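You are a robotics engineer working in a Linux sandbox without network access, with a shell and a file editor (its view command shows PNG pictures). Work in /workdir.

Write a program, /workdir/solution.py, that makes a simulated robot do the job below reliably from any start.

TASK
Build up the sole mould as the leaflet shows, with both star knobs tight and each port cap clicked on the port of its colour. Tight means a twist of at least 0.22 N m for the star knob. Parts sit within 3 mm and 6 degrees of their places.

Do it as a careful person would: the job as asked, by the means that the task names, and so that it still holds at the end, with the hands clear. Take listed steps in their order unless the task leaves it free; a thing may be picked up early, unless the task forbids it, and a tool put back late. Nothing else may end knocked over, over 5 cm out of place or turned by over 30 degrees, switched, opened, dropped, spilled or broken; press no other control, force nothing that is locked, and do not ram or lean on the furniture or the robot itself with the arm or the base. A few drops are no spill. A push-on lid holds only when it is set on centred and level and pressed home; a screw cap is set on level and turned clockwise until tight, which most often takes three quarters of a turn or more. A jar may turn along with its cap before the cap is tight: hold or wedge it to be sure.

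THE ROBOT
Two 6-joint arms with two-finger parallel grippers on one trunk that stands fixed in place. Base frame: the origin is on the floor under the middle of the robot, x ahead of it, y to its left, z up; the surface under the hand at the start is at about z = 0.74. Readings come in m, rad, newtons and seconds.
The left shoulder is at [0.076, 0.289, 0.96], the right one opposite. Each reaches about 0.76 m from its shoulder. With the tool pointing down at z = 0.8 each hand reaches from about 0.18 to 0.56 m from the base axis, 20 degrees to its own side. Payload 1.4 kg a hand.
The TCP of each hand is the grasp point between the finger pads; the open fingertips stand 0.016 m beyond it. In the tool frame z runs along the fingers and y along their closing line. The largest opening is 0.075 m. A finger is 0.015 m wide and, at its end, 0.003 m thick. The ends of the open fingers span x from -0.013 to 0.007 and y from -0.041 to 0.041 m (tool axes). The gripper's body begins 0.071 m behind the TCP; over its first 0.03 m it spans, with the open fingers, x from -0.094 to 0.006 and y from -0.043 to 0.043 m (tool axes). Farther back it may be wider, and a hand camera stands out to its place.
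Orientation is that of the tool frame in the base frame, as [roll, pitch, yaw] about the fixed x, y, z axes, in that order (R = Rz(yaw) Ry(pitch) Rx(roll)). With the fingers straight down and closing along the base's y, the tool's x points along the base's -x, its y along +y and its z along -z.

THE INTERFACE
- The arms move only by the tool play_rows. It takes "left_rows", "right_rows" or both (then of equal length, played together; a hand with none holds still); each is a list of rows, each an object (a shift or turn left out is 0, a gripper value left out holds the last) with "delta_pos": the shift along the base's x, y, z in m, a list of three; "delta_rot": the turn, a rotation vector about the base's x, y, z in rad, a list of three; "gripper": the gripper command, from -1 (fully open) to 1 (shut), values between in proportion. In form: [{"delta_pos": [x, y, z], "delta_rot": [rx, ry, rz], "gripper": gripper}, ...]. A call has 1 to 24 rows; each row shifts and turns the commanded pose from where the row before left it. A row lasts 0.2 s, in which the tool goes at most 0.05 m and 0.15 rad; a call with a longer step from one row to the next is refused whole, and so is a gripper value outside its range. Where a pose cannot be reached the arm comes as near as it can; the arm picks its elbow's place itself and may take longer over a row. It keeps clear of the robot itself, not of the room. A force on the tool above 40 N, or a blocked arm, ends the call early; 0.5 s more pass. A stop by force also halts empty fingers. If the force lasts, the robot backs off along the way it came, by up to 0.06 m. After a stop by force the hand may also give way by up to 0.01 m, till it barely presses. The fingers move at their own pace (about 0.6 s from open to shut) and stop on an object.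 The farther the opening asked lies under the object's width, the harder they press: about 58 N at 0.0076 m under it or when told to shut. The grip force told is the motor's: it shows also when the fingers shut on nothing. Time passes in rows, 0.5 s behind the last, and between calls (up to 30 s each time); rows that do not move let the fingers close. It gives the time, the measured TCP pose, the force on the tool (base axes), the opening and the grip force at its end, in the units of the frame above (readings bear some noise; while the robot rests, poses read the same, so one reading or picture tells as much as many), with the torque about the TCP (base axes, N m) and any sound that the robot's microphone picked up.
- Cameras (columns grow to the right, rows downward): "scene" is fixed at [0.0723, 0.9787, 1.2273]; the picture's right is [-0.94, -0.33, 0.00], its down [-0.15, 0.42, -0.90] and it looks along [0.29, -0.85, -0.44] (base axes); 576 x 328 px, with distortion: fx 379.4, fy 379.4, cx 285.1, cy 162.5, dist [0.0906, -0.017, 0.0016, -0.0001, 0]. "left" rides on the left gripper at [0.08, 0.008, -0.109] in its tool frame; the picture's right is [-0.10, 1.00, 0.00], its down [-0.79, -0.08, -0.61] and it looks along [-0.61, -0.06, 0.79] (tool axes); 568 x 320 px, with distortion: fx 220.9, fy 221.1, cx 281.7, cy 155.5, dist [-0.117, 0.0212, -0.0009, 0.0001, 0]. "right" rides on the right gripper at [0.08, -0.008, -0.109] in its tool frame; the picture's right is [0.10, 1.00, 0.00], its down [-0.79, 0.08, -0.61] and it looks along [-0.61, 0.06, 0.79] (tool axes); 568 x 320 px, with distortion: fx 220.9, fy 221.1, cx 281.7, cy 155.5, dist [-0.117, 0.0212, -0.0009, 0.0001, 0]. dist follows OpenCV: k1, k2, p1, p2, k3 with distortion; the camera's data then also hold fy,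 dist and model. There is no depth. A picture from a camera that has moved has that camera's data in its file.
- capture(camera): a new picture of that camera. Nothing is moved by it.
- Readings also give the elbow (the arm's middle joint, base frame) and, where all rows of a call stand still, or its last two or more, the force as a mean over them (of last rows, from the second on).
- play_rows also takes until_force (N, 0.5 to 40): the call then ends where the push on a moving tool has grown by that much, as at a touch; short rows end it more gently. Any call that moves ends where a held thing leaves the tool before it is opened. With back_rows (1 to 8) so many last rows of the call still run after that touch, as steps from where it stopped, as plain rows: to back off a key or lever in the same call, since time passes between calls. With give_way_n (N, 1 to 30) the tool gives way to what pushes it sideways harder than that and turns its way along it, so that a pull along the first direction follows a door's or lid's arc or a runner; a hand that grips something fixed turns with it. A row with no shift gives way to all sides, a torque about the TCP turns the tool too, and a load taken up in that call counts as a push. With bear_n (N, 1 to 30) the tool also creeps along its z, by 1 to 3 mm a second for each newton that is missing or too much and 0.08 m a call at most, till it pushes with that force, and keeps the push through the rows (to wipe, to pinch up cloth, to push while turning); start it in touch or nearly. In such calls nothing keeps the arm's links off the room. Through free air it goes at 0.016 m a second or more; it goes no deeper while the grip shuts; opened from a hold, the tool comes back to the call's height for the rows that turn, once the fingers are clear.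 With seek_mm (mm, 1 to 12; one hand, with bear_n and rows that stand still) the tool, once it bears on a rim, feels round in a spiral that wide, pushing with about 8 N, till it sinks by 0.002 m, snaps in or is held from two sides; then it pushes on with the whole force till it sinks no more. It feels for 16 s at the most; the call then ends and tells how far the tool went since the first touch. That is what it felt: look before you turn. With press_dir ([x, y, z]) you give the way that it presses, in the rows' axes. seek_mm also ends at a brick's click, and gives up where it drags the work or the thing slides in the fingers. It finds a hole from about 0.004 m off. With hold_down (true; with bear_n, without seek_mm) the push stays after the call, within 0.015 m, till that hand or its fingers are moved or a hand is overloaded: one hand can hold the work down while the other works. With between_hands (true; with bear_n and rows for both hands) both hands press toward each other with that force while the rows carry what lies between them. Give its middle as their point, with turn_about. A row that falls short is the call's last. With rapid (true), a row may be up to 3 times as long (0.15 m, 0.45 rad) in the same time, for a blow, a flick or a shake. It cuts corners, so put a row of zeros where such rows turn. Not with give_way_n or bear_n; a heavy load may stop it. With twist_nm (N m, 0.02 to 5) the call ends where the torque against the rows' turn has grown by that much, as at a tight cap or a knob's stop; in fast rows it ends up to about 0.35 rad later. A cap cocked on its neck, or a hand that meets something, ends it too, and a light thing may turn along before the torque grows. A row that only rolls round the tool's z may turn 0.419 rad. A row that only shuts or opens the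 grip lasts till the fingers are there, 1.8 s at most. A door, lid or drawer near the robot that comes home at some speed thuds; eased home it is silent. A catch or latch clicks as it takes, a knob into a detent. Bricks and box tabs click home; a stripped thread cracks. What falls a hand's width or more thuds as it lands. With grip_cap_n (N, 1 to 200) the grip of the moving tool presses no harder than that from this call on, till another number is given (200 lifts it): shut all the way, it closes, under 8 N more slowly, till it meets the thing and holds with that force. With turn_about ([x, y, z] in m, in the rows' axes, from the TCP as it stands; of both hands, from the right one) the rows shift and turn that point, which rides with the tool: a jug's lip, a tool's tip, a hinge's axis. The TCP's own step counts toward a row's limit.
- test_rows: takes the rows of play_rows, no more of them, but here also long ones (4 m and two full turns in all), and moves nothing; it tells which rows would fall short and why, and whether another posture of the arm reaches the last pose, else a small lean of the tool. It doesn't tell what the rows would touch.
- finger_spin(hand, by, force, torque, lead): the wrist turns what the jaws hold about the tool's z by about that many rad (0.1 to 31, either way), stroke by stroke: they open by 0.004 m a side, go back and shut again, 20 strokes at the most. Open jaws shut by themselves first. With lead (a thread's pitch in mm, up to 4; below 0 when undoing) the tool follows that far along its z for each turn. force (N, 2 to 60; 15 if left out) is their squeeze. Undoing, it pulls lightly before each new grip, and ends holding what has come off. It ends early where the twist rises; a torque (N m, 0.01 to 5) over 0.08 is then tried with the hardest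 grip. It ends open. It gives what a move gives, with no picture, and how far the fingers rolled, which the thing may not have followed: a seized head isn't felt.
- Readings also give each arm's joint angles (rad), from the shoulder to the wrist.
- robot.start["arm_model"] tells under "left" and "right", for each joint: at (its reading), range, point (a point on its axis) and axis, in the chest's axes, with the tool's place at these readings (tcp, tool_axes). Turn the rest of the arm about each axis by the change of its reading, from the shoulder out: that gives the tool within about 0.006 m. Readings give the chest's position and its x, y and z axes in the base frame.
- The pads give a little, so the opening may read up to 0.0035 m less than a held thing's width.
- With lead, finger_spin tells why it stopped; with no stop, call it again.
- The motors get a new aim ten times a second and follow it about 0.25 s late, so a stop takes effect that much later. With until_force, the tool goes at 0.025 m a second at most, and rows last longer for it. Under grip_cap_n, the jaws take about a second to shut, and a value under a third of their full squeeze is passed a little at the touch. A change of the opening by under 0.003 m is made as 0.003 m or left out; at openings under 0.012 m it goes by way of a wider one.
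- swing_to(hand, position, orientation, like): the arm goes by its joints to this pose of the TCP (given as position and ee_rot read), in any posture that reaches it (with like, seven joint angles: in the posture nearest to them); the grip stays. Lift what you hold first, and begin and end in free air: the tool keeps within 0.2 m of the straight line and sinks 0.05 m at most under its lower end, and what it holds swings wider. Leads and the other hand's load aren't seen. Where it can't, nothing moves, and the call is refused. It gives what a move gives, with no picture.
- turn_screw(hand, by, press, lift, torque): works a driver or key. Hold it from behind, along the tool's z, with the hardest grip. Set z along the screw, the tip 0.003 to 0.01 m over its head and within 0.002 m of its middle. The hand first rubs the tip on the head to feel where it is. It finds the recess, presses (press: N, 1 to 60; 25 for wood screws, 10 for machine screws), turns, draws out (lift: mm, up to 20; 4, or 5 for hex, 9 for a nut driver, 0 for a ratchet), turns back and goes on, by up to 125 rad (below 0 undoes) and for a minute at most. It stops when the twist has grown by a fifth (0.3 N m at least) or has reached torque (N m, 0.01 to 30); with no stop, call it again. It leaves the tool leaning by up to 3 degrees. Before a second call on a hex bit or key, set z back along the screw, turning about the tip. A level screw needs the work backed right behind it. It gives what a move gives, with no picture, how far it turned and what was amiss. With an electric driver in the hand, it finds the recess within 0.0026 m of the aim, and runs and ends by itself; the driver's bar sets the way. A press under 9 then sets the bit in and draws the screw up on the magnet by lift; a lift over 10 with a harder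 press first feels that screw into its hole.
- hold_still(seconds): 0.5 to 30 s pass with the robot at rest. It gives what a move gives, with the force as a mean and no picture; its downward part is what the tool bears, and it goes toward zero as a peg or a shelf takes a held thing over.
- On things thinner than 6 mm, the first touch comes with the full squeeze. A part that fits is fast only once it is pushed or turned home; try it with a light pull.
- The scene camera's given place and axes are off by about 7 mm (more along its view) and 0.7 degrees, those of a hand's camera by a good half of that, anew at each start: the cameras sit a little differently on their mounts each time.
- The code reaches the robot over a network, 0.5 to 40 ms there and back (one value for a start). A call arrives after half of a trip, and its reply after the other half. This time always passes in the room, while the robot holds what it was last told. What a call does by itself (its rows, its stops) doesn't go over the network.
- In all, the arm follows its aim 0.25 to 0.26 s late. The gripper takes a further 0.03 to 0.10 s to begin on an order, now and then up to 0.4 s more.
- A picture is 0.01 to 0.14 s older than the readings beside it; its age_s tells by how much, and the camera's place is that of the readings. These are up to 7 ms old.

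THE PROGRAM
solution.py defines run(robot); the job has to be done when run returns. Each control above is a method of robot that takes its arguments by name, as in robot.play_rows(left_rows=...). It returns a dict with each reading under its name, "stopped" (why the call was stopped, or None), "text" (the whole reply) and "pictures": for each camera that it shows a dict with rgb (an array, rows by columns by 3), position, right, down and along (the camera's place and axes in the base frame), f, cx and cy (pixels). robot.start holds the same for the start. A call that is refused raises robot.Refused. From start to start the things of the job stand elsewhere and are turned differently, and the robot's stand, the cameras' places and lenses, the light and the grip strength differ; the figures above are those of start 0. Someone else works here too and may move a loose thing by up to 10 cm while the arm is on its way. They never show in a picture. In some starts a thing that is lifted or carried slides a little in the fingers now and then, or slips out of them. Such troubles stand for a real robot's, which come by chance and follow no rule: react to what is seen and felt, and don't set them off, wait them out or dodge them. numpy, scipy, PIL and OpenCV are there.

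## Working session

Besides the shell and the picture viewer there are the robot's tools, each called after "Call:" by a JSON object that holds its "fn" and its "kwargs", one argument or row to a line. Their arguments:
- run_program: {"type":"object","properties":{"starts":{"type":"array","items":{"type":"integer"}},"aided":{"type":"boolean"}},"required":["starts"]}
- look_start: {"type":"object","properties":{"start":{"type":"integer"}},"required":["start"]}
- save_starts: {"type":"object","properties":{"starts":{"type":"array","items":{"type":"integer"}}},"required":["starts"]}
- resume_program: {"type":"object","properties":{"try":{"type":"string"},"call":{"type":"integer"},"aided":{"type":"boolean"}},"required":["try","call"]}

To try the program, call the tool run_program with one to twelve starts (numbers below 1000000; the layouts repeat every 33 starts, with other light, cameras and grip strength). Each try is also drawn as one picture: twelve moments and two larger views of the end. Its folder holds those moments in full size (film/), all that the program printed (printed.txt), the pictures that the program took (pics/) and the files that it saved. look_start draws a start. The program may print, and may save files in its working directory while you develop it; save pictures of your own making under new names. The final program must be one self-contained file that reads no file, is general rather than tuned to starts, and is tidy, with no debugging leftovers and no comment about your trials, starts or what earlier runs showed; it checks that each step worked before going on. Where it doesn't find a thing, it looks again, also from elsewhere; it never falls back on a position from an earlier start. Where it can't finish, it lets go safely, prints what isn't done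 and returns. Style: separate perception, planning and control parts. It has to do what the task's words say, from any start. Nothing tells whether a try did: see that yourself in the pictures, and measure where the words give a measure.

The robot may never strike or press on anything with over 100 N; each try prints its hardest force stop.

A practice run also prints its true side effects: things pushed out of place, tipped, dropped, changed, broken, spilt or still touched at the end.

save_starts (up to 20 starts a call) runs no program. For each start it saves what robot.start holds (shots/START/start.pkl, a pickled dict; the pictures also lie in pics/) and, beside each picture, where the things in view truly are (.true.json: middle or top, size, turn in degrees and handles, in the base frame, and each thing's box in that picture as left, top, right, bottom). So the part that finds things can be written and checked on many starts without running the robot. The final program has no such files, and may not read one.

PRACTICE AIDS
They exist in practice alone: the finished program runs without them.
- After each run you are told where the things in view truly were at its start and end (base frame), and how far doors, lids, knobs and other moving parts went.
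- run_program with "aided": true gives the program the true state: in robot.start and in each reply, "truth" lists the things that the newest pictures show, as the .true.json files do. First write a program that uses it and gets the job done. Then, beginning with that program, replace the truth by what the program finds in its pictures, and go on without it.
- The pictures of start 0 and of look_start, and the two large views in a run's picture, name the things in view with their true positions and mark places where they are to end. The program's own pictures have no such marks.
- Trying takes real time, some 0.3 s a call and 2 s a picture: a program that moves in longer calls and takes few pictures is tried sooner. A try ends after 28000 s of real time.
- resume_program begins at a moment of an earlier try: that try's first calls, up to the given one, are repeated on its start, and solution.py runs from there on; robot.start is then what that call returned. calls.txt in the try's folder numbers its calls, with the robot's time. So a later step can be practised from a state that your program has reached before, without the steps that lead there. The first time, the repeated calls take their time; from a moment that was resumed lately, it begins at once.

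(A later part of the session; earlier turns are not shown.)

View /workdir/v/scene.png

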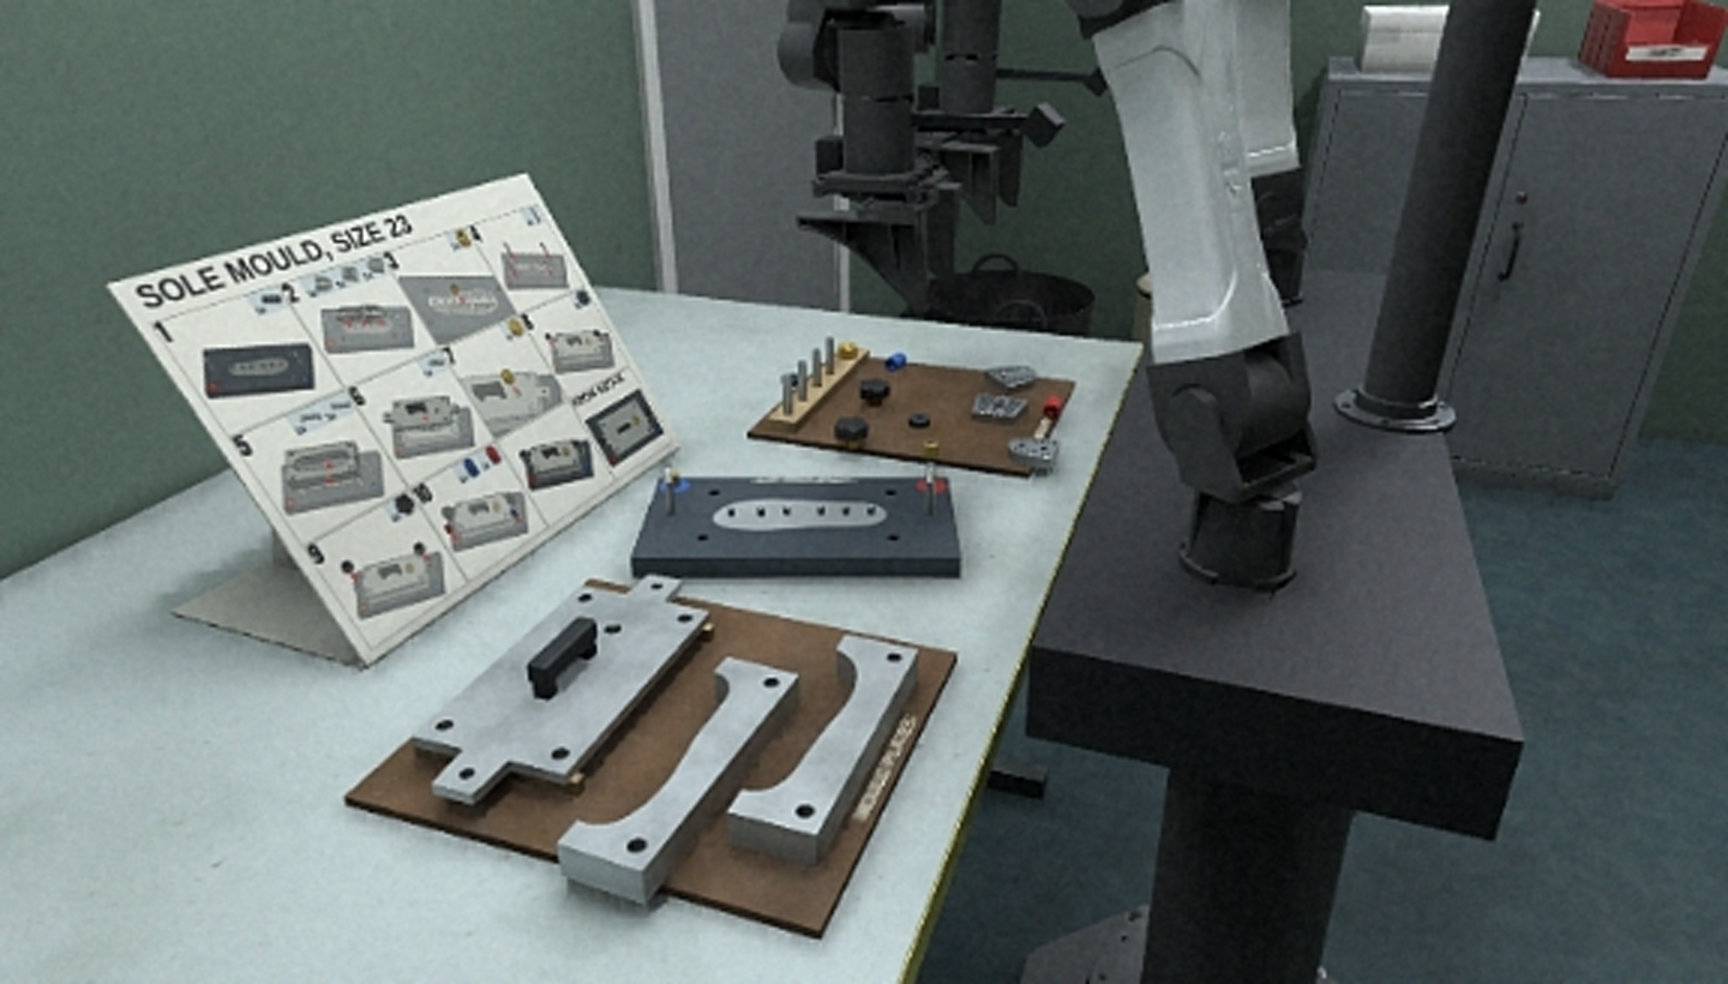

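View /workdir/v/right.png

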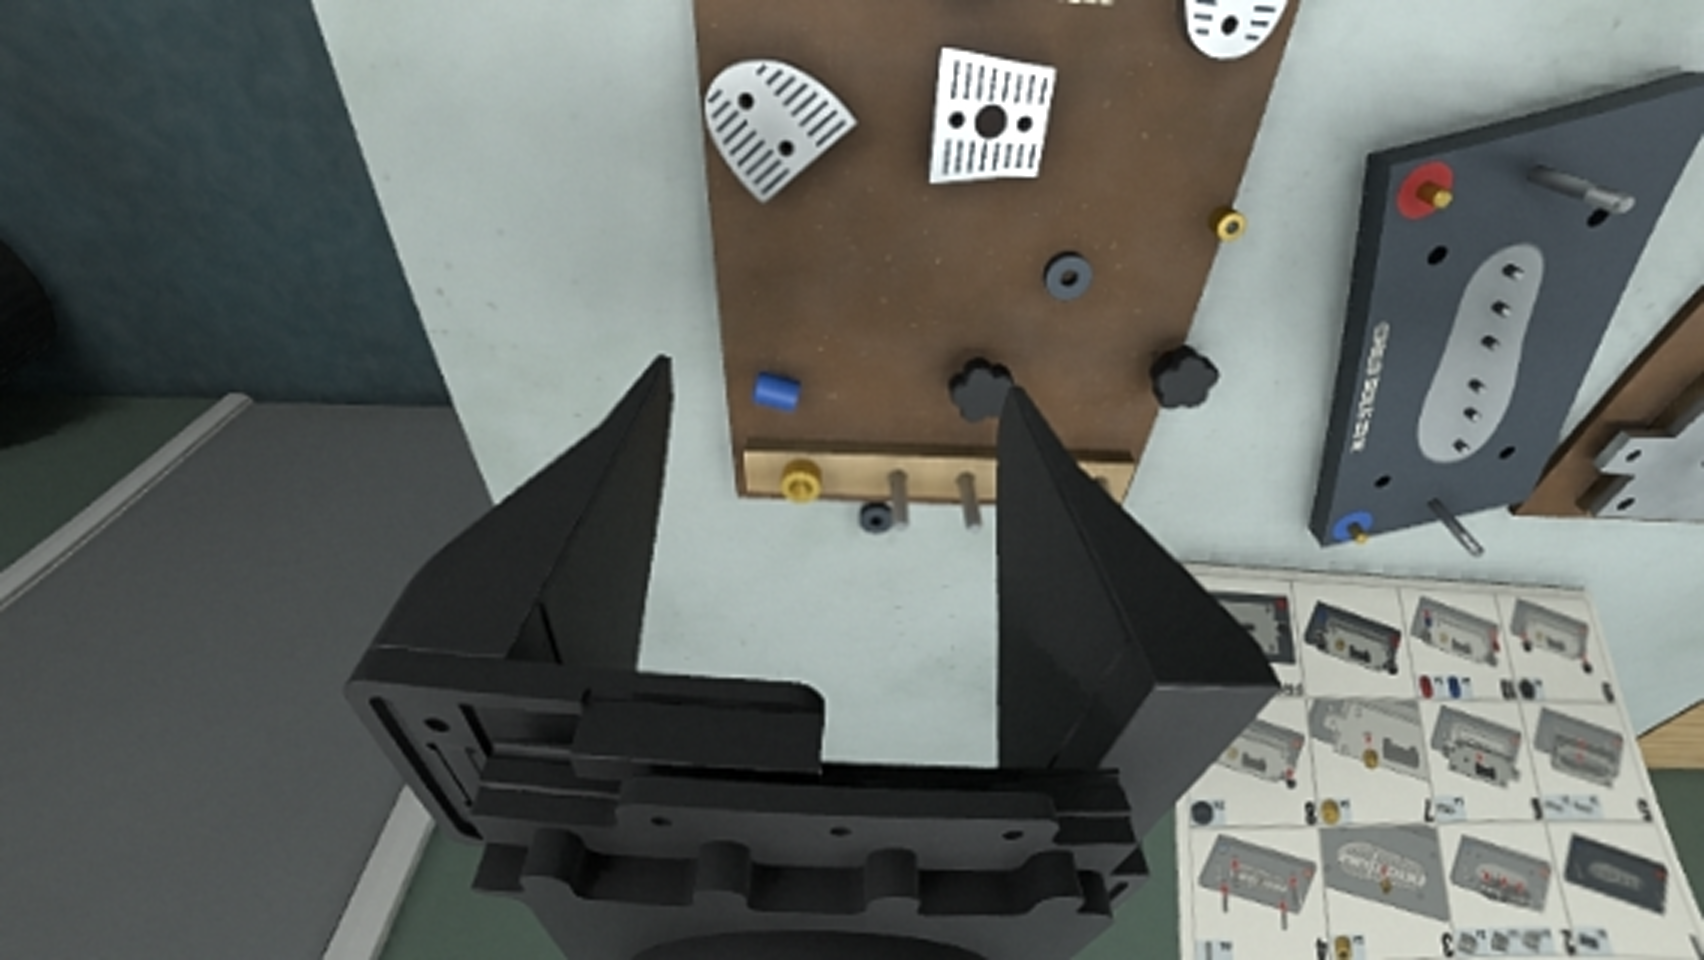

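View /workdir/v/left.png

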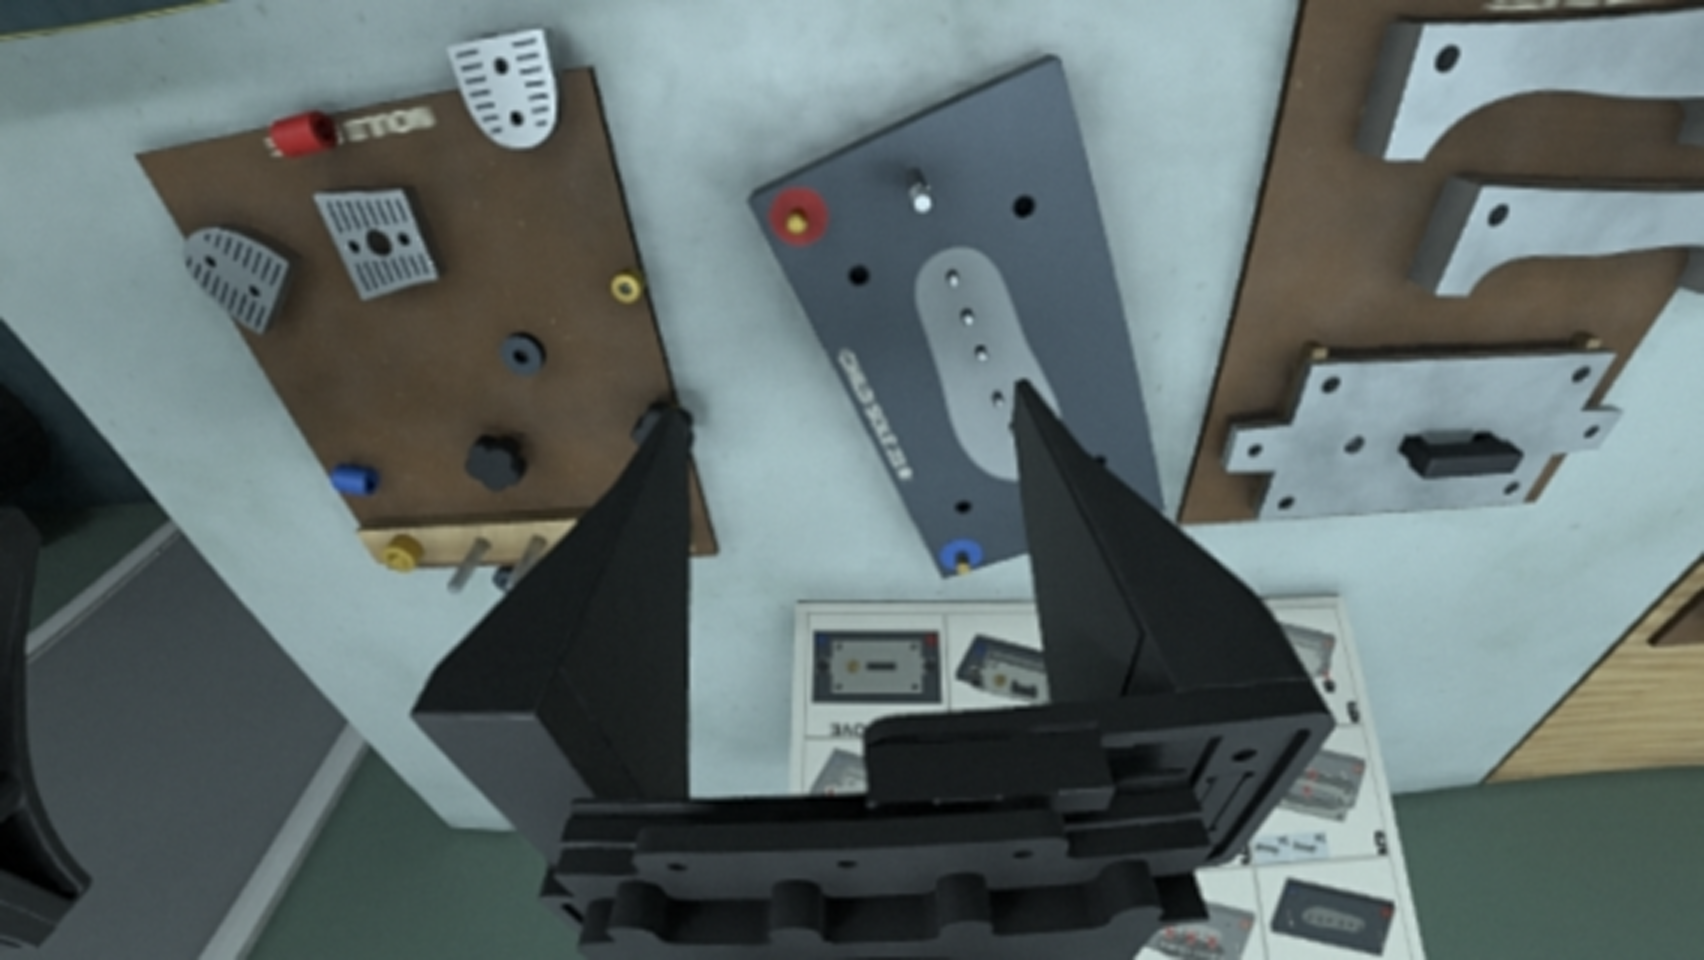

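```bash
cd /workdir; cat > mont.py <<'E'
import sys,cv2,numpy as np
# mont.py out cols scale files...
out=sys.argv[1]; cols=int(sys.argv[2]); s=float(sys.argv[3]); fs=sys.argv[4:]
ims=[]
for f in fs:
    im=cv2.imread(f); im=cv2.resize(im,None,fx=s,fy=s,interpolation=cv2.INTER_CUBIC if s>1 else cv2.INTER_AREA)
    cv2.putText(im,f[-28:],(3,12),cv2.FONT_HERSHEY_SIMPLEX,0.4,(0,255,255),1); ims.append(im)
h=max(i.shape[0] for i in ims); w=max(i.shape[1] for i in ims)
rows=(len(ims)+cols-1)//cols
M=np.zeros((rows*h,cols*w,3),np.uint8)
for k,i in enumerate(ims): M[k//cols*h:k//cols*h+i.shape[0],k%cols*w:k%cols*w+i.shape[1]]=i
cv2.imwrite(out,M)
E
python3 mont.py v/m1.png 3 1 $(for i in 1 2 3 4 5 6 7 8 9 10 11 12; do echo shots/$i/pics/000_scene.png; done)
python3 - <<'E'
import json
for s in range(20):
    d=json.load(open(f'/workdir/shots/{s}/pics/000_scene.true.json'))
    print(s,' | '.join(f"{t['name'].split()[0]} {t['centre'][0]:.3f},{t['centre'][1]:.3f},{t['centre'][2]:.3f} y{t['yaw']:.0f}" + (f" T{t['tilt']}" if t['tilt'] else '') for t in d['things']))
E
```

```text
0 mould 0.417,0.159,0.775 y19 | outer 0.284,0.432,0.760 y-91 | inner 0.357,0.485,0.760 y86 | core 0.474,0.429,0.774 y-91 | heel 0.256,-0.055,0.754 y-180 | waist 0.312,-0.150,0.754 y-90 | toe 0.314,-0.248,0.754 y-139 | vent 0.351,-0.025,0.755 y126 | guide 0.515,-0.050,0.777 y-90 | guide 0.515,-0.092,0.777 y-90 | guide 0.515,-0.134,0.777 y-90 | guide 0.515,-0.176,0.777 y-90 | sprue 0.515,-0.235,0.765 y-90 | clamp 0.385,-0.098,0.752 y-90 | clamp 0.567,-0.186,0.744 y-56 | star 0.435,-0.024,0.760 y116
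1 mould 0.457,0.255,0.775 y89 | outer 0.393,0.552,0.760 y-90 | inner 0.476,0.551,0.760 y-90 | core 0.583,0.551,0.774 y-90 | heel 0.354,0.039,0.754 y130 | waist 0.382,-0.067,0.754 y111 | toe 0.381,-0.155,0.754 y-156 | vent 0.470,0.020,0.755 y-76 | guide 0.615,0.050,0.777 y-90 | guide 0.615,0.008,0.777 y-90 | guide 0.615,-0.034,0.777 y-90 | guide 0.615,-0.076,0.777 y-90 | sprue 0.511,-0.120,0.759 y-20 | clamp 0.429,0.004,0.752 y97 | clamp 0.493,-0.075,0.752 y-79 | star 0.429,0.068,0.760 y-70
2 mould 0.373,0.157,0.775 y-28 | outer 0.284,0.444,0.760 y-80 | inner 0.366,0.458,0.760 y-80 | core 0.471,0.476,0.774 y-80 | heel 0.241,-0.047,0.752 y-32 T15 | waist 0.312,-0.150,0.754 y-90 | toe 0.274,-0.252,0.754 y85 | vent 0.385,-0.045,0.755 y-90 | guide 0.515,-0.050,0.777 y-90 | guide 0.515,-0.092,0.777 y-90 | guide 0.515,-0.134,0.777 y-90 | guide 0.515,-0.176,0.777 y-90 | sprue 0.569,-0.191,0.751 y-50 | clamp 0.368,-0.090,0.752 y11 | clamp 0.349,-0.212,0.752 y-27 | star 0.428,-0.047,0.760 y-67
3 mould 0.466,0.255,0.775 y-90 | outer 0.333,0.589,0.760 y-95 | inner 0.416,0.582,0.760 y-95 | core 0.522,0.572,0.774 y-95 | heel 0.335,0.042,0.754 y147 | waist 0.319,-0.052,0.754 y-126 | toe 0.387,-0.154,0.754 y-161 | vent 0.414,0.092,0.747 y-46 | guide 0.565,0.050,0.777 y-90 | guide 0.565,0.008,0.777 y-90 | guide 0.565,-0.034,0.777 y-90 | guide 0.565,-0.076,0.777 y-90 | sprue 0.618,-0.084,0.751 y16 | clamp 0.435,0.002,0.752 y-90 | clamp 0.435,-0.054,0.752 y-90 | star 0.498,0.040,0.760 y-90
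4 mould 0.346,0.306,0.775 y-92 | inner 0.324,0.605,0.760 y-90 | core 0.430,0.605,0.774 y-90 | heel 0.207,0.122,0.754 y131 | waist 0.241,0.005,0.754 y169 | toe 0.223,-0.090,0.754 y24 | vent 0.384,0.144,0.747 y21 | guide 0.465,0.100,0.777 y-90 | guide 0.465,0.058,0.777 y-90 | guide 0.465,0.016,0.777 y-90 | guide 0.465,-0.026,0.777 y-90 | sprue 0.339,-0.004,0.759 y177 | clamp 0.319,0.042,0.752 y52 | clamp 0.312,-0.008,0.752 y172 | star 0.398,0.090,0.760 y-90 | star 0.301,0.113,0.760 y-17
5 mould 0.484,0.154,0.775 y-87 | outer 0.342,0.449,0.760 y-84 | inner 0.425,0.458,0.760 y-84 | core 0.530,0.468,0.774 y-84 | heel 0.510,-0.260,0.754 y-19 | waist 0.362,-0.150,0.754 y-90 | toe 0.320,-0.245,0.754 y-129 | vent 0.445,-0.111,0.755 y-51 | guide 0.565,-0.050,0.777 y-90 | guide 0.565,-0.092,0.777 y-90 | guide 0.565,-0.134,0.777 y-90 | guide 0.565,-0.176,0.777 y-90 | sprue 0.447,-0.207,0.759 y113 | clamp 0.482,-0.011,0.748 y-84 T24 | clamp 0.624,-0.222,0.744 y-3 | star 0.498,-0.060,0.760 y-90
6 mould 0.521,0.215,0.775 y-152 | outer 0.387,0.482,0.760 y-74 | inner 0.481,0.507,0.760 y-87 | core 0.588,0.513,0.774 y-87 | heel 0.352,0.009,0.754 y67 | waist 0.382,-0.110,0.754 y-125 | toe 0.373,-0.200,0.754 y166 | vent 0.471,0.038,0.747 y-40 | guide 0.615,0.000,0.777 y-90 | guide 0.615,-0.042,0.777 y-90 | guide 0.615,-0.084,0.777 y-90 | guide 0.615,-0.126,0.777 y-90 | sprue 0.574,-0.193,0.760 y91 T90 | clamp 0.485,-0.048,0.752 y-90 | clamp 0.466,-0.171,0.752 y-87 | star 0.528,0.003,0.760 y-125
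7 mould 0.357,0.145,0.775 y-143 | outer 0.284,0.450,0.760 y-83 | inner 0.367,0.460,0.760 y-83 | core 0.473,0.473,0.774 y-83 | heel 0.277,-0.065,0.754 y-150 | waist 0.312,-0.150,0.754 y-90 | toe 0.312,-0.233,0.754 y-90 | vent 0.368,-0.031,0.755 y-70 | guide 0.515,-0.050,0.777 y-90 | guide 0.515,-0.092,0.777 y-90 | guide 0.515,-0.134,0.777 y-90 | guide 0.515,-0.176,0.777 y-90 | sprue 0.375,-0.172,0.759 y69 | clamp 0.360,-0.085,0.752 y-26 | clamp 0.254,-0.256,0.752 y-100 | star 0.430,-0.062,0.760 y129
8 mould 0.448,0.143,0.775 y13 | outer 0.333,0.487,0.760 y-87 | inner 0.416,0.490,0.760 y-87 | core 0.522,0.495,0.774 y-87 | heel 0.303,-0.054,0.754 y-85 | waist 0.362,-0.150,0.754 y-90 | toe 0.367,-0.255,0.754 y54 | vent 0.417,-0.121,0.755 y-93 | guide 0.565,-0.050,0.777 y-90 | guide 0.565,-0.092,0.777 y-90 | guide 0.565,-0.134,0.777 y-90 | guide 0.565,-0.176,0.777 y-90 | sprue 0.597,-0.255,0.759 y39 | clamp 0.373,-0.040,0.752 y-133 | clamp 0.435,-0.154,0.752 y-90 | star 0.498,-0.060,0.760 y-90
9 mould 0.446,0.311,0.775 y161 | outer 0.311,0.662,0.760 y105 | inner 0.423,0.605,0.760 y-90 | core 0.530,0.605,0.774 y-90 | heel 0.315,0.093,0.754 y177 | waist 0.334,-0.002,0.754 y58 | toe 0.363,-0.095,0.754 y-88 | vent 0.450,0.137,0.747 y-14 | guide 0.560,0.094,0.777 y-88 | guide 0.562,0.052,0.777 y-88 | guide 0.563,0.010,0.777 y-88 | guide 0.564,-0.032,0.777 y-88 | sprue 0.439,-0.101,0.759 y-9 | clamp 0.375,0.100,0.752 y-104 | clamp 0.429,-0.029,0.752 y153 | star 0.494,0.082,0.760 y-88
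10 mould 0.409,0.149,0.775 y-179 | outer 0.286,0.505,0.760 y-95 | inner 0.355,0.490,0.760 y86 | core 0.475,0.489,0.774 y-95 | heel 0.305,-0.059,0.754 y-67 | waist 0.312,-0.150,0.754 y-90 | toe 0.278,-0.253,0.754 y-43 | vent 0.385,-0.045,0.755 y-90 | guide 0.515,-0.050,0.777 y-90 | guide 0.515,-0.092,0.777 y-90 | guide 0.515,-0.134,0.777 y-90 | guide 0.515,-0.176,0.777 y-90 | sprue 0.463,-0.210,0.759 y167 | clamp 0.433,-0.004,0.744 y-149 | clamp 0.397,-0.147,0.752 y-33 | star 0.448,-0.060,0.760 y-90
11 mould 0.357,0.182,0.775 y-9 | outer 0.282,0.492,0.760 y-86 | inner 0.365,0.498,0.760 y-86 | core 0.471,0.506,0.774 y-86 | heel 0.274,0.037,0.752 y-93 T16 | waist 0.311,-0.086,0.754 y3 | toe 0.326,-0.163,0.754 y-4 | vent 0.379,-0.059,0.755 y91 | guide 0.515,0.000,0.777 y-90 | guide 0.515,-0.042,0.777 y-90 | guide 0.515,-0.084,0.777 y-90 | guide 0.515,-0.126,0.777 y-90 | sprue 0.515,-0.185,0.765 y-90 | clamp 0.399,0.051,0.744 y-60 | clamp 0.385,-0.104,0.752 y-90 | star 0.448,-0.010,0.760 y-90
12 mould 0.461,0.255,0.775 y-158 | outer 0.342,0.613,0.760 y-100 | inner 0.424,0.598,0.760 y-100 | core 0.529,0.579,0.774 y-100 | heel 0.334,0.064,0.754 y150 | waist 0.362,-0.050,0.754 y-90 | toe 0.300,-0.127,0.754 y-178 | vent 0.414,0.069,0.755 y145 | guide 0.565,0.050,0.777 y-90 | guide 0.565,0.008,0.777 y-90 | guide 0.565,-0.034,0.777 y-90 | guide 0.565,-0.076,0.777 y-90 | clamp 0.435,0.024,0.752 y32 | clamp 0.491,-0.155,0.752 y-36 | star 0.498,0.040,0.760 y-90 | star 0.498,-0.035,0.760 y-90
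13 mould 0.384,0.210,0.775 y179 | outer 0.286,0.454,0.760 y-84 | inner 0.368,0.463,0.760 y-84 | core 0.474,0.474,0.774 y-84 | heel 0.258,-0.003,0.754 y93 | waist 0.293,-0.079,0.754 y-100 | toe 0.296,-0.200,0.754 y56 | vent 0.426,-0.055,0.755 y149 | guide 0.515,0.000,0.777 y-90 | guide 0.515,-0.042,0.777 y-90 | guide 0.515,-0.084,0.777 y-90 | guide 0.515,-0.126,0.777 y-90 | sprue 0.578,-0.197,0.751 y-26 | clamp 0.385,-0.048,0.752 y-90 | clamp 0.391,-0.183,0.752 y24 | star 0.448,-0.010,0.760 y-90
14 mould 0.397,0.203,0.775 y41 | outer 0.293,0.513,0.760 y-88 | inner 0.377,0.516,0.760 y-88 | core 0.483,0.520,0.774 y-88 | heel 0.284,0.008,0.754 y174 | waist 0.272,-0.094,0.754 y2 | toe 0.357,-0.205,0.754 y-4 | vent 0.378,-0.028,0.755 y5 | guide 0.513,-0.005,0.777 y-92 | guide 0.511,-0.047,0.777 y-92 | guide 0.510,-0.089,0.777 y-92 | guide 0.508,-0.131,0.777 y-92 | sprue 0.575,-0.130,0.751 y-116 | clamp 0.332,-0.073,0.752 y-84 | clamp 0.287,-0.175,0.752 y34 | star 0.437,-0.030,0.760 y159
15 mould 0.421,0.070,0.775 y-164 | outer 0.344,0.416,0.760 y-103 | inner 0.430,0.428,0.760 y-104 | core 0.528,0.372,0.774 y-103 | heel 0.338,-0.124,0.754 y108 | waist 0.362,-0.200,0.754 y-90 | toe 0.361,-0.294,0.754 y-28 | vent 0.408,-0.083,0.755 y164 | guide 0.565,-0.100,0.777 y-90 | guide 0.565,-0.142,0.777 y-90 | guide 0.565,-0.184,0.777 y-90 | guide 0.565,-0.226,0.777 y-90 | sprue 0.622,-0.251,0.752 y89 T90 | clamp 0.434,-0.131,0.752 y128 | clamp 0.435,-0.204,0.752 y-90 | star 0.498,-0.110,0.760 y-90
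16 mould 0.350,0.120,0.775 y-10 | outer 0.228,0.431,0.760 y106 | inner 0.322,0.398,0.760 y-89 | core 0.429,0.399,0.774 y-89 | heel 0.193,-0.129,0.754 y142 | waist 0.250,-0.205,0.754 y-89 | toe 0.251,-0.287,0.754 y-89 | vent 0.322,-0.099,0.755 y-89 | guide 0.452,-0.102,0.777 y-89 | guide 0.452,-0.144,0.777 y-89 | guide 0.453,-0.186,0.777 y-89 | guide 0.453,-0.228,0.777 y-89 | sprue 0.526,-0.240,0.751 y-128 | clamp 0.298,-0.140,0.752 y11 | clamp 0.332,-0.215,0.752 y-53 | star 0.385,-0.113,0.760 y-89
17 mould 0.535,0.150,0.775 y-90 | outer 0.400,0.474,0.760 y-92 | inner 0.479,0.425,0.760 y83 | core 0.589,0.467,0.774 y-92 | heel 0.412,-0.067,0.754 y-90 | waist 0.412,-0.150,0.754 y-90 | toe 0.390,-0.221,0.754 y1 | vent 0.435,0.000,0.747 y-159 | guide 0.615,-0.050,0.777 y-90 | guide 0.615,-0.092,0.777 y-90 | guide 0.615,-0.134,0.777 y-90 | guide 0.615,-0.176,0.777 y-90 | sprue 0.673,-0.241,0.752 y89 T90 | clamp 0.496,-0.079,0.752 y166 | clamp 0.522,-0.254,0.752 y-114 | star 0.553,0.001,0.756 y180 T90
18 mould 0.373,0.103,0.775 y86 | outer 0.292,0.448,0.760 y-99 | inner 0.373,0.460,0.760 y-101 | core 0.479,0.417,0.774 y-99 | heel 0.293,-0.079,0.754 y-175 | waist 0.362,-0.208,0.754 y161 | toe 0.443,-0.305,0.754 y-19 | vent 0.349,-0.132,0.755 y61 | guide 0.515,-0.100,0.777 y-90 | guide 0.515,-0.142,0.777 y-90 | guide 0.515,-0.184,0.777 y-90 | guide 0.515,-0.226,0.777 y-90 | sprue 0.272,-0.221,0.759 y-114 | clamp 0.385,-0.148,0.752 y-90 | clamp 0.432,-0.231,0.752 y-161 | star 0.444,-0.091,0.760 y11
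19 mould 0.493,0.103,0.775 y-81 | outer 0.351,0.437,0.760 y-99 | inner 0.433,0.424,0.760 y-99 | core 0.538,0.408,0.774 y-99 | heel 0.319,-0.120,0.754 y133 | waist 0.382,-0.205,0.754 y78 | toe 0.362,-0.283,0.754 y-90 | vent 0.496,-0.147,0.755 y-66 | guide 0.565,-0.100,0.777 y-90 | guide 0.565,-0.142,0.777 y-90 | guide 0.565,-0.184,0.777 y-90 | guide 0.565,-0.226,0.777 y-90 | sprue 0.599,-0.290,0.759 y128 | clamp 0.410,-0.145,0.752 y20 | clamp 0.306,-0.290,0.752 y-12 | star 0.484,-0.097,0.760 y46
```

View /workdir/v/m1.png

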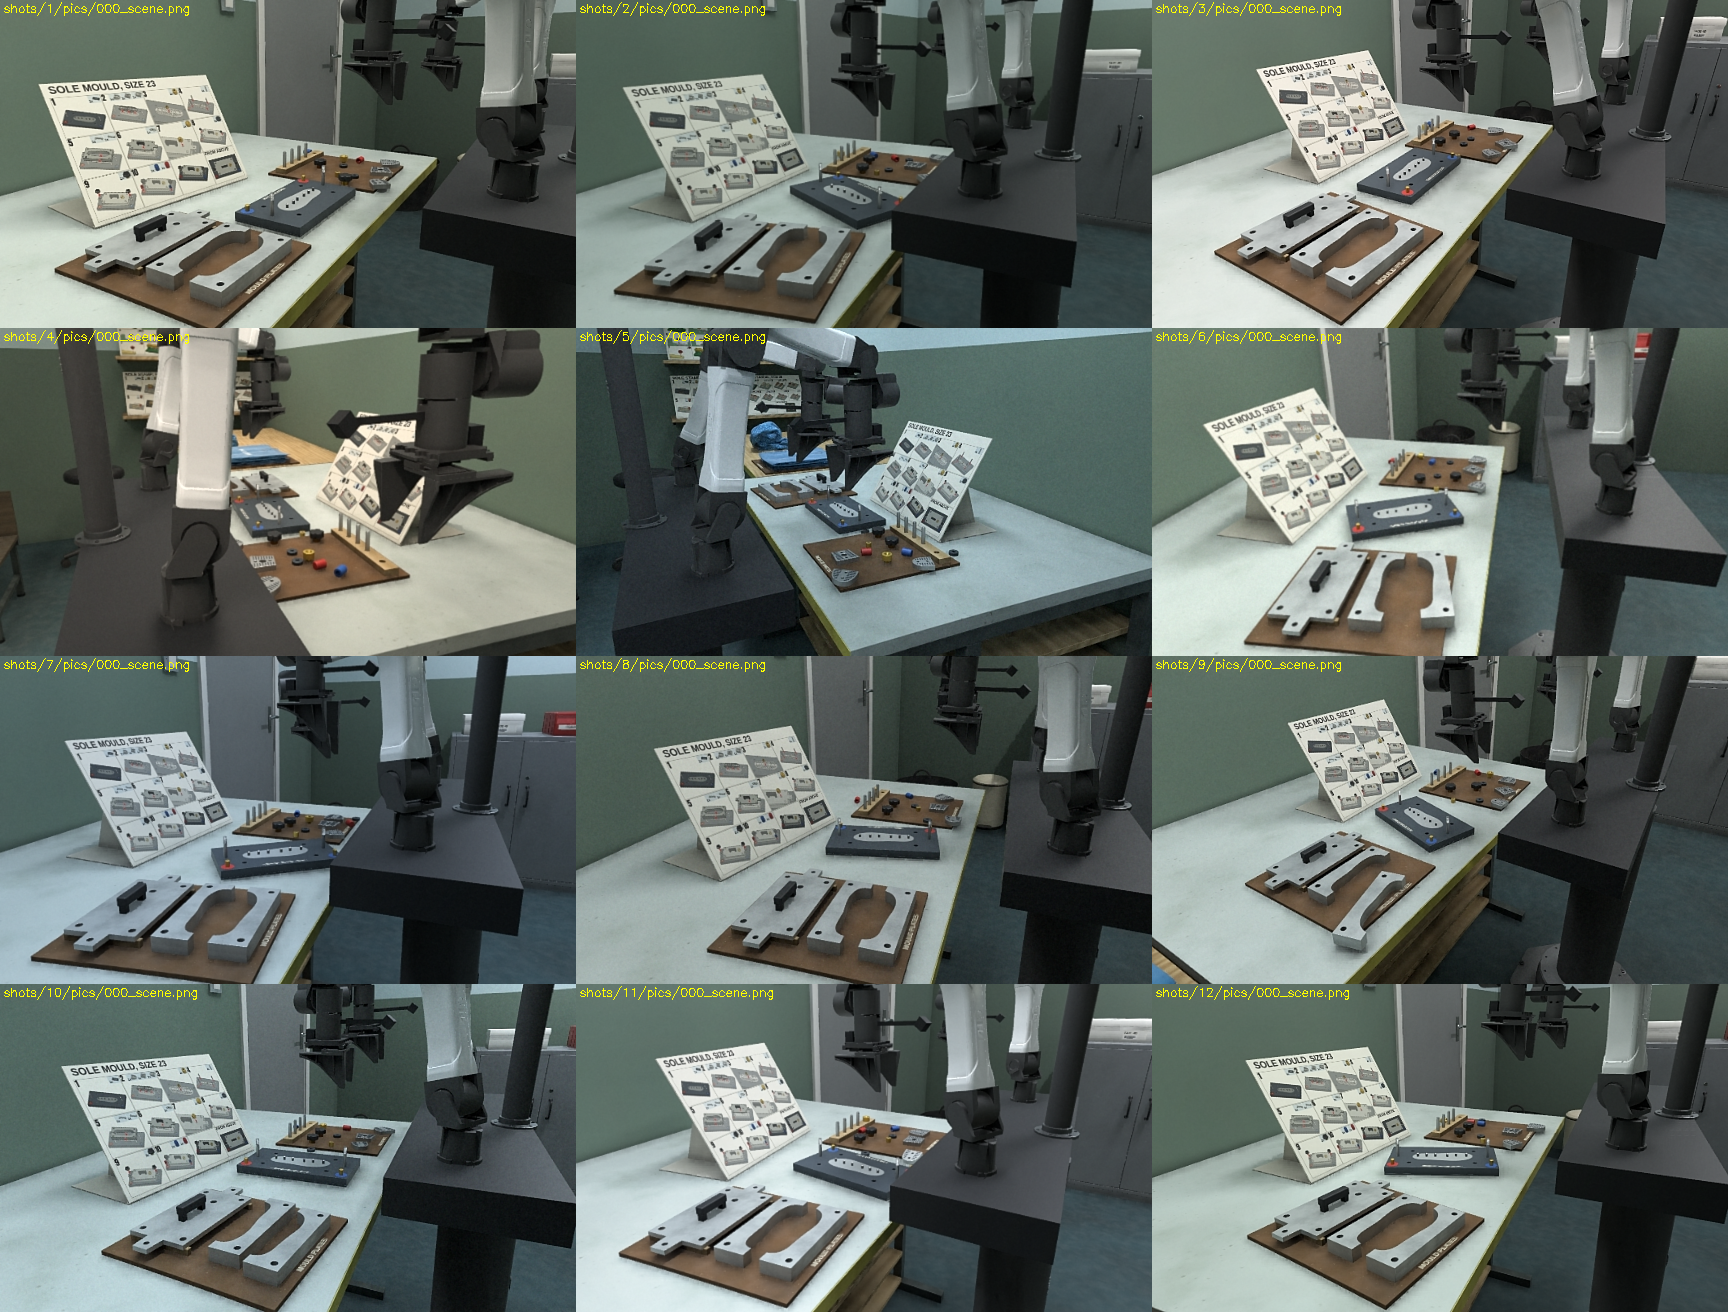

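Call:
{"fn": "save_starts", "kwargs": {
  "starts": [20,21,22,23,24,25,26,27,28,29,30,31,32,33,34,35]
}}

```text
shots/20: start.pkl, pics/000_scene.true.json, pics/000_right.true.json, pics/000_left.true.json
shots/21: start.pkl, pics/000_scene.true.json, pics/000_right.true.json, pics/000_left.true.json
shots/22: start.pkl, pics/000_scene.true.json, pics/000_right.true.json, pics/000_left.true.json
shots/23: start.pkl, pics/000_scene.true.json, pics/000_right.true.json, pics/000_left.true.json
shots/24: start.pkl, pics/000_scene.true.json, pics/000_right.true.json, pics/000_left.true.json
shots/25: start.pkl, pics/000_scene.true.json, pics/000_right.true.json, pics/000_left.true.json
shots/26: start.pkl, pics/000_scene.true.json, pics/000_right.true.json, pics/000_left.true.json
shots/27: start.pkl, pics/000_scene.true.json, pics/000_right.true.json, pics/000_left.true.json
shots/28: start.pkl, pics/000_scene.true.json, pics/000_right.true.json, pics/000_left.true.json
shots/29: start.pkl, pics/000_scene.true.json, pics/000_right.true.json, pics/000_left.true.json
shots/30: start.pkl, pics/000_scene.true.json, pics/000_right.true.json, pics/000_left.true.json
shots/31: start.pkl, pics/000_scene.true.json, pics/000_right.true.json, pics/000_left.true.json
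shots/32: start.pkl, pics/000_scene.true.json, pics/000_right.true.json, pics/000_left.true.json
shots/33: start.pkl, pics/000_scene.true.json, pics/000_right.true.json, pics/000_left.true.json
shots/34: start.pkl, pics/000_scene.true.json, pics/000_right.true.json, pics/000_left.true.json
shots/35: start.pkl, pics/000_scene.true.json, pics/000_right.true.json, pics/000_left.true.json
```

```bash
cd /workdir; python3 - <<'E'
import json
for s in range(36):
    L=[]
    for c in ('scene','right','left'):
        d=json.load(open(f'/workdir/shots/{s}/pics/000_{c}.true.json'))
        for t in d['things']:
            k=(t['name'],tuple(t['centre']))
            if k not in [(u['name'],tuple(u['centre'])) for u in L]: L.append(t)
    if s>=20:
        print(s,' | '.join(f"{t['name'].split()[0]} {t['centre'][0]:.3f},{t['centre'][1]:.3f},{t['centre'][2]:.3f} y{t['yaw']:.0f}" + (f" T{t['tilt']}" if t['tilt'] else '') for t in L if t['name']!='guide pin'))
    else:
        print(s,len(L),[(t['name'],t['centre'],t['size'],t['tilt']) for t in L[16:]])
E
```

```text
0 16 []
1 16 []
2 16 []
3 16 []
4 16 []
5 16 []
6 16 []
7 16 []
8 16 []
9 16 []
10 16 []
11 16 []
12 16 []
13 16 []
14 16 []
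15 16 []
16 16 []
17 16 []
18 16 []
19 16 []
20 mould 0.500,0.147,0.775 y-165 | outer 0.362,0.509,0.760 y-73 | inner 0.473,0.457,0.760 y-93 | core 0.580,0.452,0.774 y-93 | heel 0.367,-0.016,0.753 y137 T13 | waist 0.412,-0.150,0.754 y-90 | toe 0.431,-0.246,0.754 y152 | vent 0.431,-0.051,0.755 y29 | sprue 0.550,-0.250,0.759 y20 | clamp 0.501,-0.110,0.752 y74 | clamp 0.353,-0.163,0.752 y53 | star 0.532,-0.029,0.760 y-60
21 mould 0.486,0.244,0.775 y-92 | outer 0.334,0.577,0.760 y-96 | inner 0.417,0.568,0.760 y-96 | core 0.523,0.556,0.774 y-96 | heel 0.313,0.038,0.754 y-106 | waist 0.362,-0.050,0.754 y-90 | toe 0.349,-0.131,0.754 y-159 | vent 0.422,-0.003,0.755 y120 | sprue 0.528,-0.125,0.759 y-136 | clamp 0.371,0.096,0.744 y-105 | clamp 0.518,-0.021,0.752 y-137 | star 0.498,0.040,0.760 y-90
22 mould 0.430,0.140,0.775 y17 | outer 0.318,0.483,0.760 y-107 | inner 0.432,0.470,0.760 y-90 | core 0.539,0.469,0.774 y-90 | heel 0.324,-0.059,0.754 y80 | waist 0.362,-0.150,0.754 y-90 | toe 0.313,-0.221,0.754 y9 | vent 0.383,-0.043,0.755 y19 | sprue 0.486,-0.178,0.759 y-91 | clamp 0.435,-0.098,0.752 y-90 | clamp 0.535,-0.214,0.752 y107 | star 0.498,-0.060,0.760 y-90
23 mould 0.427,0.120,0.775 y2 | outer 0.284,0.453,0.760 y-96 | inner 0.367,0.445,0.760 y-96 | core 0.473,0.435,0.774 y-96 | heel 0.240,-0.097,0.752 y-12 T14 | waist 0.272,-0.237,0.754 y73 | toe 0.361,-0.278,0.754 y-16 | vent 0.371,-0.040,0.747 y12 T180 | sprue 0.515,-0.285,0.765 y-90 | clamp 0.426,-0.047,0.744 y-85 | clamp 0.385,-0.204,0.752 y-90 | star 0.386,-0.141,0.760 y120
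24 mould 0.431,0.313,0.775 y172 | outer 0.331,0.634,0.760 y-87 | inner 0.426,0.598,0.760 y-93 | core 0.533,0.592,0.774 y-93 | heel 0.295,0.061,0.753 y89 T18 | waist 0.362,0.000,0.754 y-90 | toe 0.368,-0.099,0.754 y-17 | vent 0.435,0.105,0.755 y-90 | sprue 0.608,-0.058,0.751 y152 T2 | clamp 0.407,0.153,0.744 y-40 | clamp 0.484,-0.082,0.752 y38 | star 0.384,0.074,0.760 y156
25 mould 0.535,0.100,0.775 y-90 | outer 0.388,0.350,0.760 y-88 | inner 0.470,0.429,0.760 y-93 | core 0.580,0.433,0.774 y87 | heel 0.417,-0.066,0.753 y-174 T20 | waist 0.393,-0.180,0.754 y-96 | toe 0.415,-0.302,0.754 y125 | vent 0.485,-0.095,0.755 y-90 | sprue 0.615,-0.285,0.765 y-90 | clamp 0.485,-0.148,0.752 y-90 | clamp 0.558,-0.278,0.752 y39 | star 0.539,-0.081,0.760 y151
26 mould 0.437,0.218,0.775 y-165 | outer 0.305,0.534,0.760 y86 | inner 0.432,0.521,0.760 y-91 | core 0.539,0.518,0.774 y-91 | heel 0.358,-0.029,0.754 y-28 | waist 0.362,-0.100,0.754 y-90 | toe 0.362,-0.183,0.754 y-90 | vent 0.415,0.010,0.755 y-158 | sprue 0.649,-0.135,0.751 y16 T180 | clamp 0.447,-0.082,0.752 y124 | clamp 0.430,-0.183,0.752 y94 | star 0.486,0.053,0.757 y-3 T90
27 mould 0.485,0.100,0.775 y-90 | outer 0.337,0.397,0.760 y-83 | inner 0.420,0.406,0.760 y-83 | core 0.525,0.418,0.774 y-83 | heel 0.309,-0.087,0.754 y11 | waist 0.364,-0.178,0.754 y78 | toe 0.362,-0.283,0.754 y-90 | vent 0.431,-0.056,0.747 y80 | sprue 0.594,-0.305,0.759 y46 | clamp 0.435,-0.121,0.752 y-156 | clamp 0.514,-0.220,0.752 y10 | star 0.498,-0.110,0.760 y-90
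28 mould 0.462,0.253,0.775 y-165 | outer 0.348,0.580,0.760 y-82 | inner 0.430,0.593,0.760 y-82 | core 0.535,0.608,0.774 y-82 | heel 0.341,0.018,0.754 y67 | waist 0.362,-0.050,0.754 y-90 | toe 0.362,-0.133,0.754 y-90 | vent 0.396,0.104,0.747 y-90 | sprue 0.527,-0.139,0.759 y-13 | clamp 0.435,-0.011,0.752 y-10 | clamp 0.518,-0.094,0.752 y-159 | star 0.480,0.071,0.760 y-127
29 mould 0.331,0.153,0.775 y38 | outer 0.235,0.465,0.760 y-89 | inner 0.318,0.467,0.760 y-89 | core 0.424,0.469,0.774 y-89 | heel 0.270,-0.038,0.754 y145 | waist 0.237,-0.143,0.754 y-36 | toe 0.262,-0.233,0.754 y-90 | vent 0.344,-0.141,0.755 y31 | sprue 0.339,-0.196,0.759 y109 | clamp 0.350,-0.016,0.750 y64 T40 | clamp 0.421,-0.237,0.752 y-111 | star 0.398,-0.060,0.760 y-90
30 mould 0.477,0.181,0.775 y159 | outer 0.396,0.480,0.760 y-91 | inner 0.479,0.478,0.760 y-91 | core 0.585,0.475,0.774 y-91 | heel 0.353,0.003,0.754 y74 | waist 0.397,-0.102,0.754 y-89 | toe 0.399,-0.185,0.754 y-89 | vent 0.429,-0.016,0.755 y86 | sprue 0.489,-0.175,0.759 y172 | clamp 0.469,-0.049,0.752 y-89 | clamp 0.470,-0.105,0.752 y-89 | star 0.531,-0.009,0.760 y-89
31 mould 0.510,0.329,0.775 y170 | outer 0.368,0.662,0.760 y-101 | inner 0.477,0.601,0.760 y-93 | core 0.584,0.594,0.774 y-93 | heel 0.340,0.092,0.752 y9 T14 | waist 0.412,0.000,0.754 y-90 | toe 0.387,-0.082,0.754 y-120 | vent 0.463,0.022,0.755 y76 | sprue 0.562,0.010,0.759 y156 | clamp 0.468,0.066,0.752 y-144 | clamp 0.665,-0.025,0.744 y-98 | star 0.538,0.084,0.760 y168
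32 mould 0.424,0.156,0.775 y-95 | outer 0.251,0.289,0.758 y76 T4 | inner 0.293,0.500,0.760 y-42 | core 0.480,0.455,0.774 y-90 | heel 0.312,-0.067,0.754 y-90 | waist 0.304,-0.250,0.754 y8 | toe 0.384,-0.248,0.754 y5 | vent 0.395,-0.009,0.747 y-15 | sprue 0.448,-0.181,0.759 y105 | clamp 0.394,-0.055,0.752 y96 | clamp 0.406,-0.179,0.752 y89 | star 0.448,-0.060,0.760 y-90
33 mould 0.417,0.159,0.775 y19 | outer 0.284,0.432,0.760 y-91 | inner 0.357,0.485,0.760 y86 | core 0.474,0.429,0.774 y-91 | heel 0.256,-0.055,0.754 y-180 | waist 0.312,-0.150,0.754 y-90 | toe 0.314,-0.248,0.754 y-139 | vent 0.351,-0.025,0.755 y126 | sprue 0.515,-0.235,0.765 y-90 | clamp 0.385,-0.098,0.752 y-90 | clamp 0.567,-0.186,0.744 y-56 | star 0.435,-0.024,0.760 y116
34 mould 0.457,0.255,0.775 y89 | outer 0.393,0.552,0.760 y-90 | inner 0.476,0.551,0.760 y-90 | core 0.583,0.551,0.774 y-90 | heel 0.354,0.039,0.754 y130 | waist 0.382,-0.067,0.754 y111 | toe 0.381,-0.155,0.754 y-156 | vent 0.470,0.020,0.755 y-76 | sprue 0.511,-0.120,0.759 y-20 | clamp 0.429,0.004,0.752 y97 | clamp 0.493,-0.075,0.752 y-79 | star 0.429,0.068,0.760 y-70
35 mould 0.373,0.157,0.775 y-28 | outer 0.284,0.444,0.760 y-80 | inner 0.366,0.458,0.760 y-80 | core 0.471,0.476,0.774 y-80 | heel 0.241,-0.047,0.752 y-32 T15 | waist 0.312,-0.150,0.754 y-90 | toe 0.274,-0.252,0.754 y85 | vent 0.385,-0.045,0.755 y-90 | sprue 0.569,-0.191,0.751 y-50 | clamp 0.368,-0.090,0.752 y11 | clamp 0.349,-0.212,0.752 y-27 | star 0.428,-0.047,0.760 y-67
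```

```bash
cd /workdir; cat > geo.py <<'E'
import numpy as np, cv2, pickle, json
def Kd(p): return np.array([[p['f'],0,p['cx']],[0,p.get('fy',p['f']),p['cy']],[0,0,1.]]), np.array(p['dist'],float)
def Rc(p): return np.array([p['right'],p['down'],p['along']],float).T
def ray(p,uv):
    K,d=Kd(p); uv=np.array(uv,float).reshape(-1,1,2)
    n=cv2.undistortPointsIter(uv,K,d,None,None,(3,50,1e-9)).reshape(-1,2)
    return np.c_[n,np.ones(len(n))]@Rc(p).T
def onz(p,uv,z):
    r=ray(p,uv); o=np.array(p['position']); return o+r*((z-o[2])/r[:,2])[:,None]
def proj(p,X):
    K,d=Kd(p); Xc=(np.array(X,float).reshape(-1,3)-p['position'])@Rc(p)
    return cv2.projectPoints(Xc,np.zeros(3),np.zeros(3),K,d)[0].reshape(-1,2)
def tri(ps,uvs):
    A=np.zeros((3,3));b=np.zeros(3)
    for p,uv in zip(ps,uvs):
        r=ray(p,uv)[0]; r/=np.linalg.norm(r); M=np.eye(3)-np.outer(r,r); A+=M; b+=M@np.array(p['position'])
    return np.linalg.solve(A,b)
def start(s): return pickle.load(open(f'/workdir/shots/{s}/start.pkl','rb'))
E
python3 - <<'E'
from geo import *
d=start(0); P=d['pictures']
print(onz(P['left'],[(266,200),(447,199)],.74))
print(onz(P['scene'],[(365/3,665/3),(678/3,450/3)],.74))
# top corners assuming same y
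for uv in [(108/3,284/3),(527/3,175/3)]:
    for z in (.88,.9,.92,.94,.96): print(z,onz(P['scene'],[uv],z))
E
```

```text
[[0.62156526 0.02189838 0.74      ]
 [0.66928673 0.45817989 0.74      ]]
[[0.6346213  0.43946456 0.74      ]
 [0.59496352 0.02880563 0.74      ]]
0.88 [[1.17395116 0.12491273 0.88      ]]
0.9 [[1.11051026 0.17407986 0.9       ]]
0.92 [[1.04706937 0.223247   0.92      ]]
0.94 [[0.98362847 0.27241413 0.94      ]]
0.96 [[0.92018758 0.32158126 0.96      ]]
0.88 [[ 1.10986547 -0.51502016  0.88      ]]
0.9 [[ 1.05011508 -0.42900115  0.9       ]]
0.92 [[ 0.99036469 -0.34298214  0.92      ]]
0.94 [[ 0.93061431 -0.25696312  0.94      ]]
0.96 [[ 0.87086392 -0.17094411  0.96      ]]
```

```bash
cd /workdir; cat > solution.py <<'E'
import numpy as np, os, pickle
from scipy.spatial.transform import Rotation as Rot
DOWN=np.diag([-1.,1,-1])
def ori(pitch=0,yaw=0):
    return (Rot.from_euler('z',yaw,degrees=True)*Rot.from_euler('y',-pitch,degrees=True)*Rot.from_matrix(DOWN)).as_euler('xyz').tolist()
def run(robot):
    print(os.getcwd(), os.listdir('.'))
    print([m for m in dir(robot) if not m.startswith('_')])
    print(robot.start.keys())
    print(robot.start.get('truth'))
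    try:
        import geo; print('geo ok')
    except Exception as e: print(e)
    try:
        print(open('/workdir/geo.py').read()[:20])
    except Exception as e: print(e)
    k=0
    for (x,z) in [(0.62,0.97),(0.585,0.90),(0.55,0.85)]:
        for y in (0.13,0.24,0.35):
            try:
                r=robot.swing_to(hand='left',position=[x,y,z+0.02],orientation=ori(45,0))
                if k==0: print(r['text'])
                r=robot.capture(camera='left')
                if k==0: print(r['text'], r.keys())
            except robot.Refused as e: print('refused',e)
            k+=1
E
```

```text
(no output)
```

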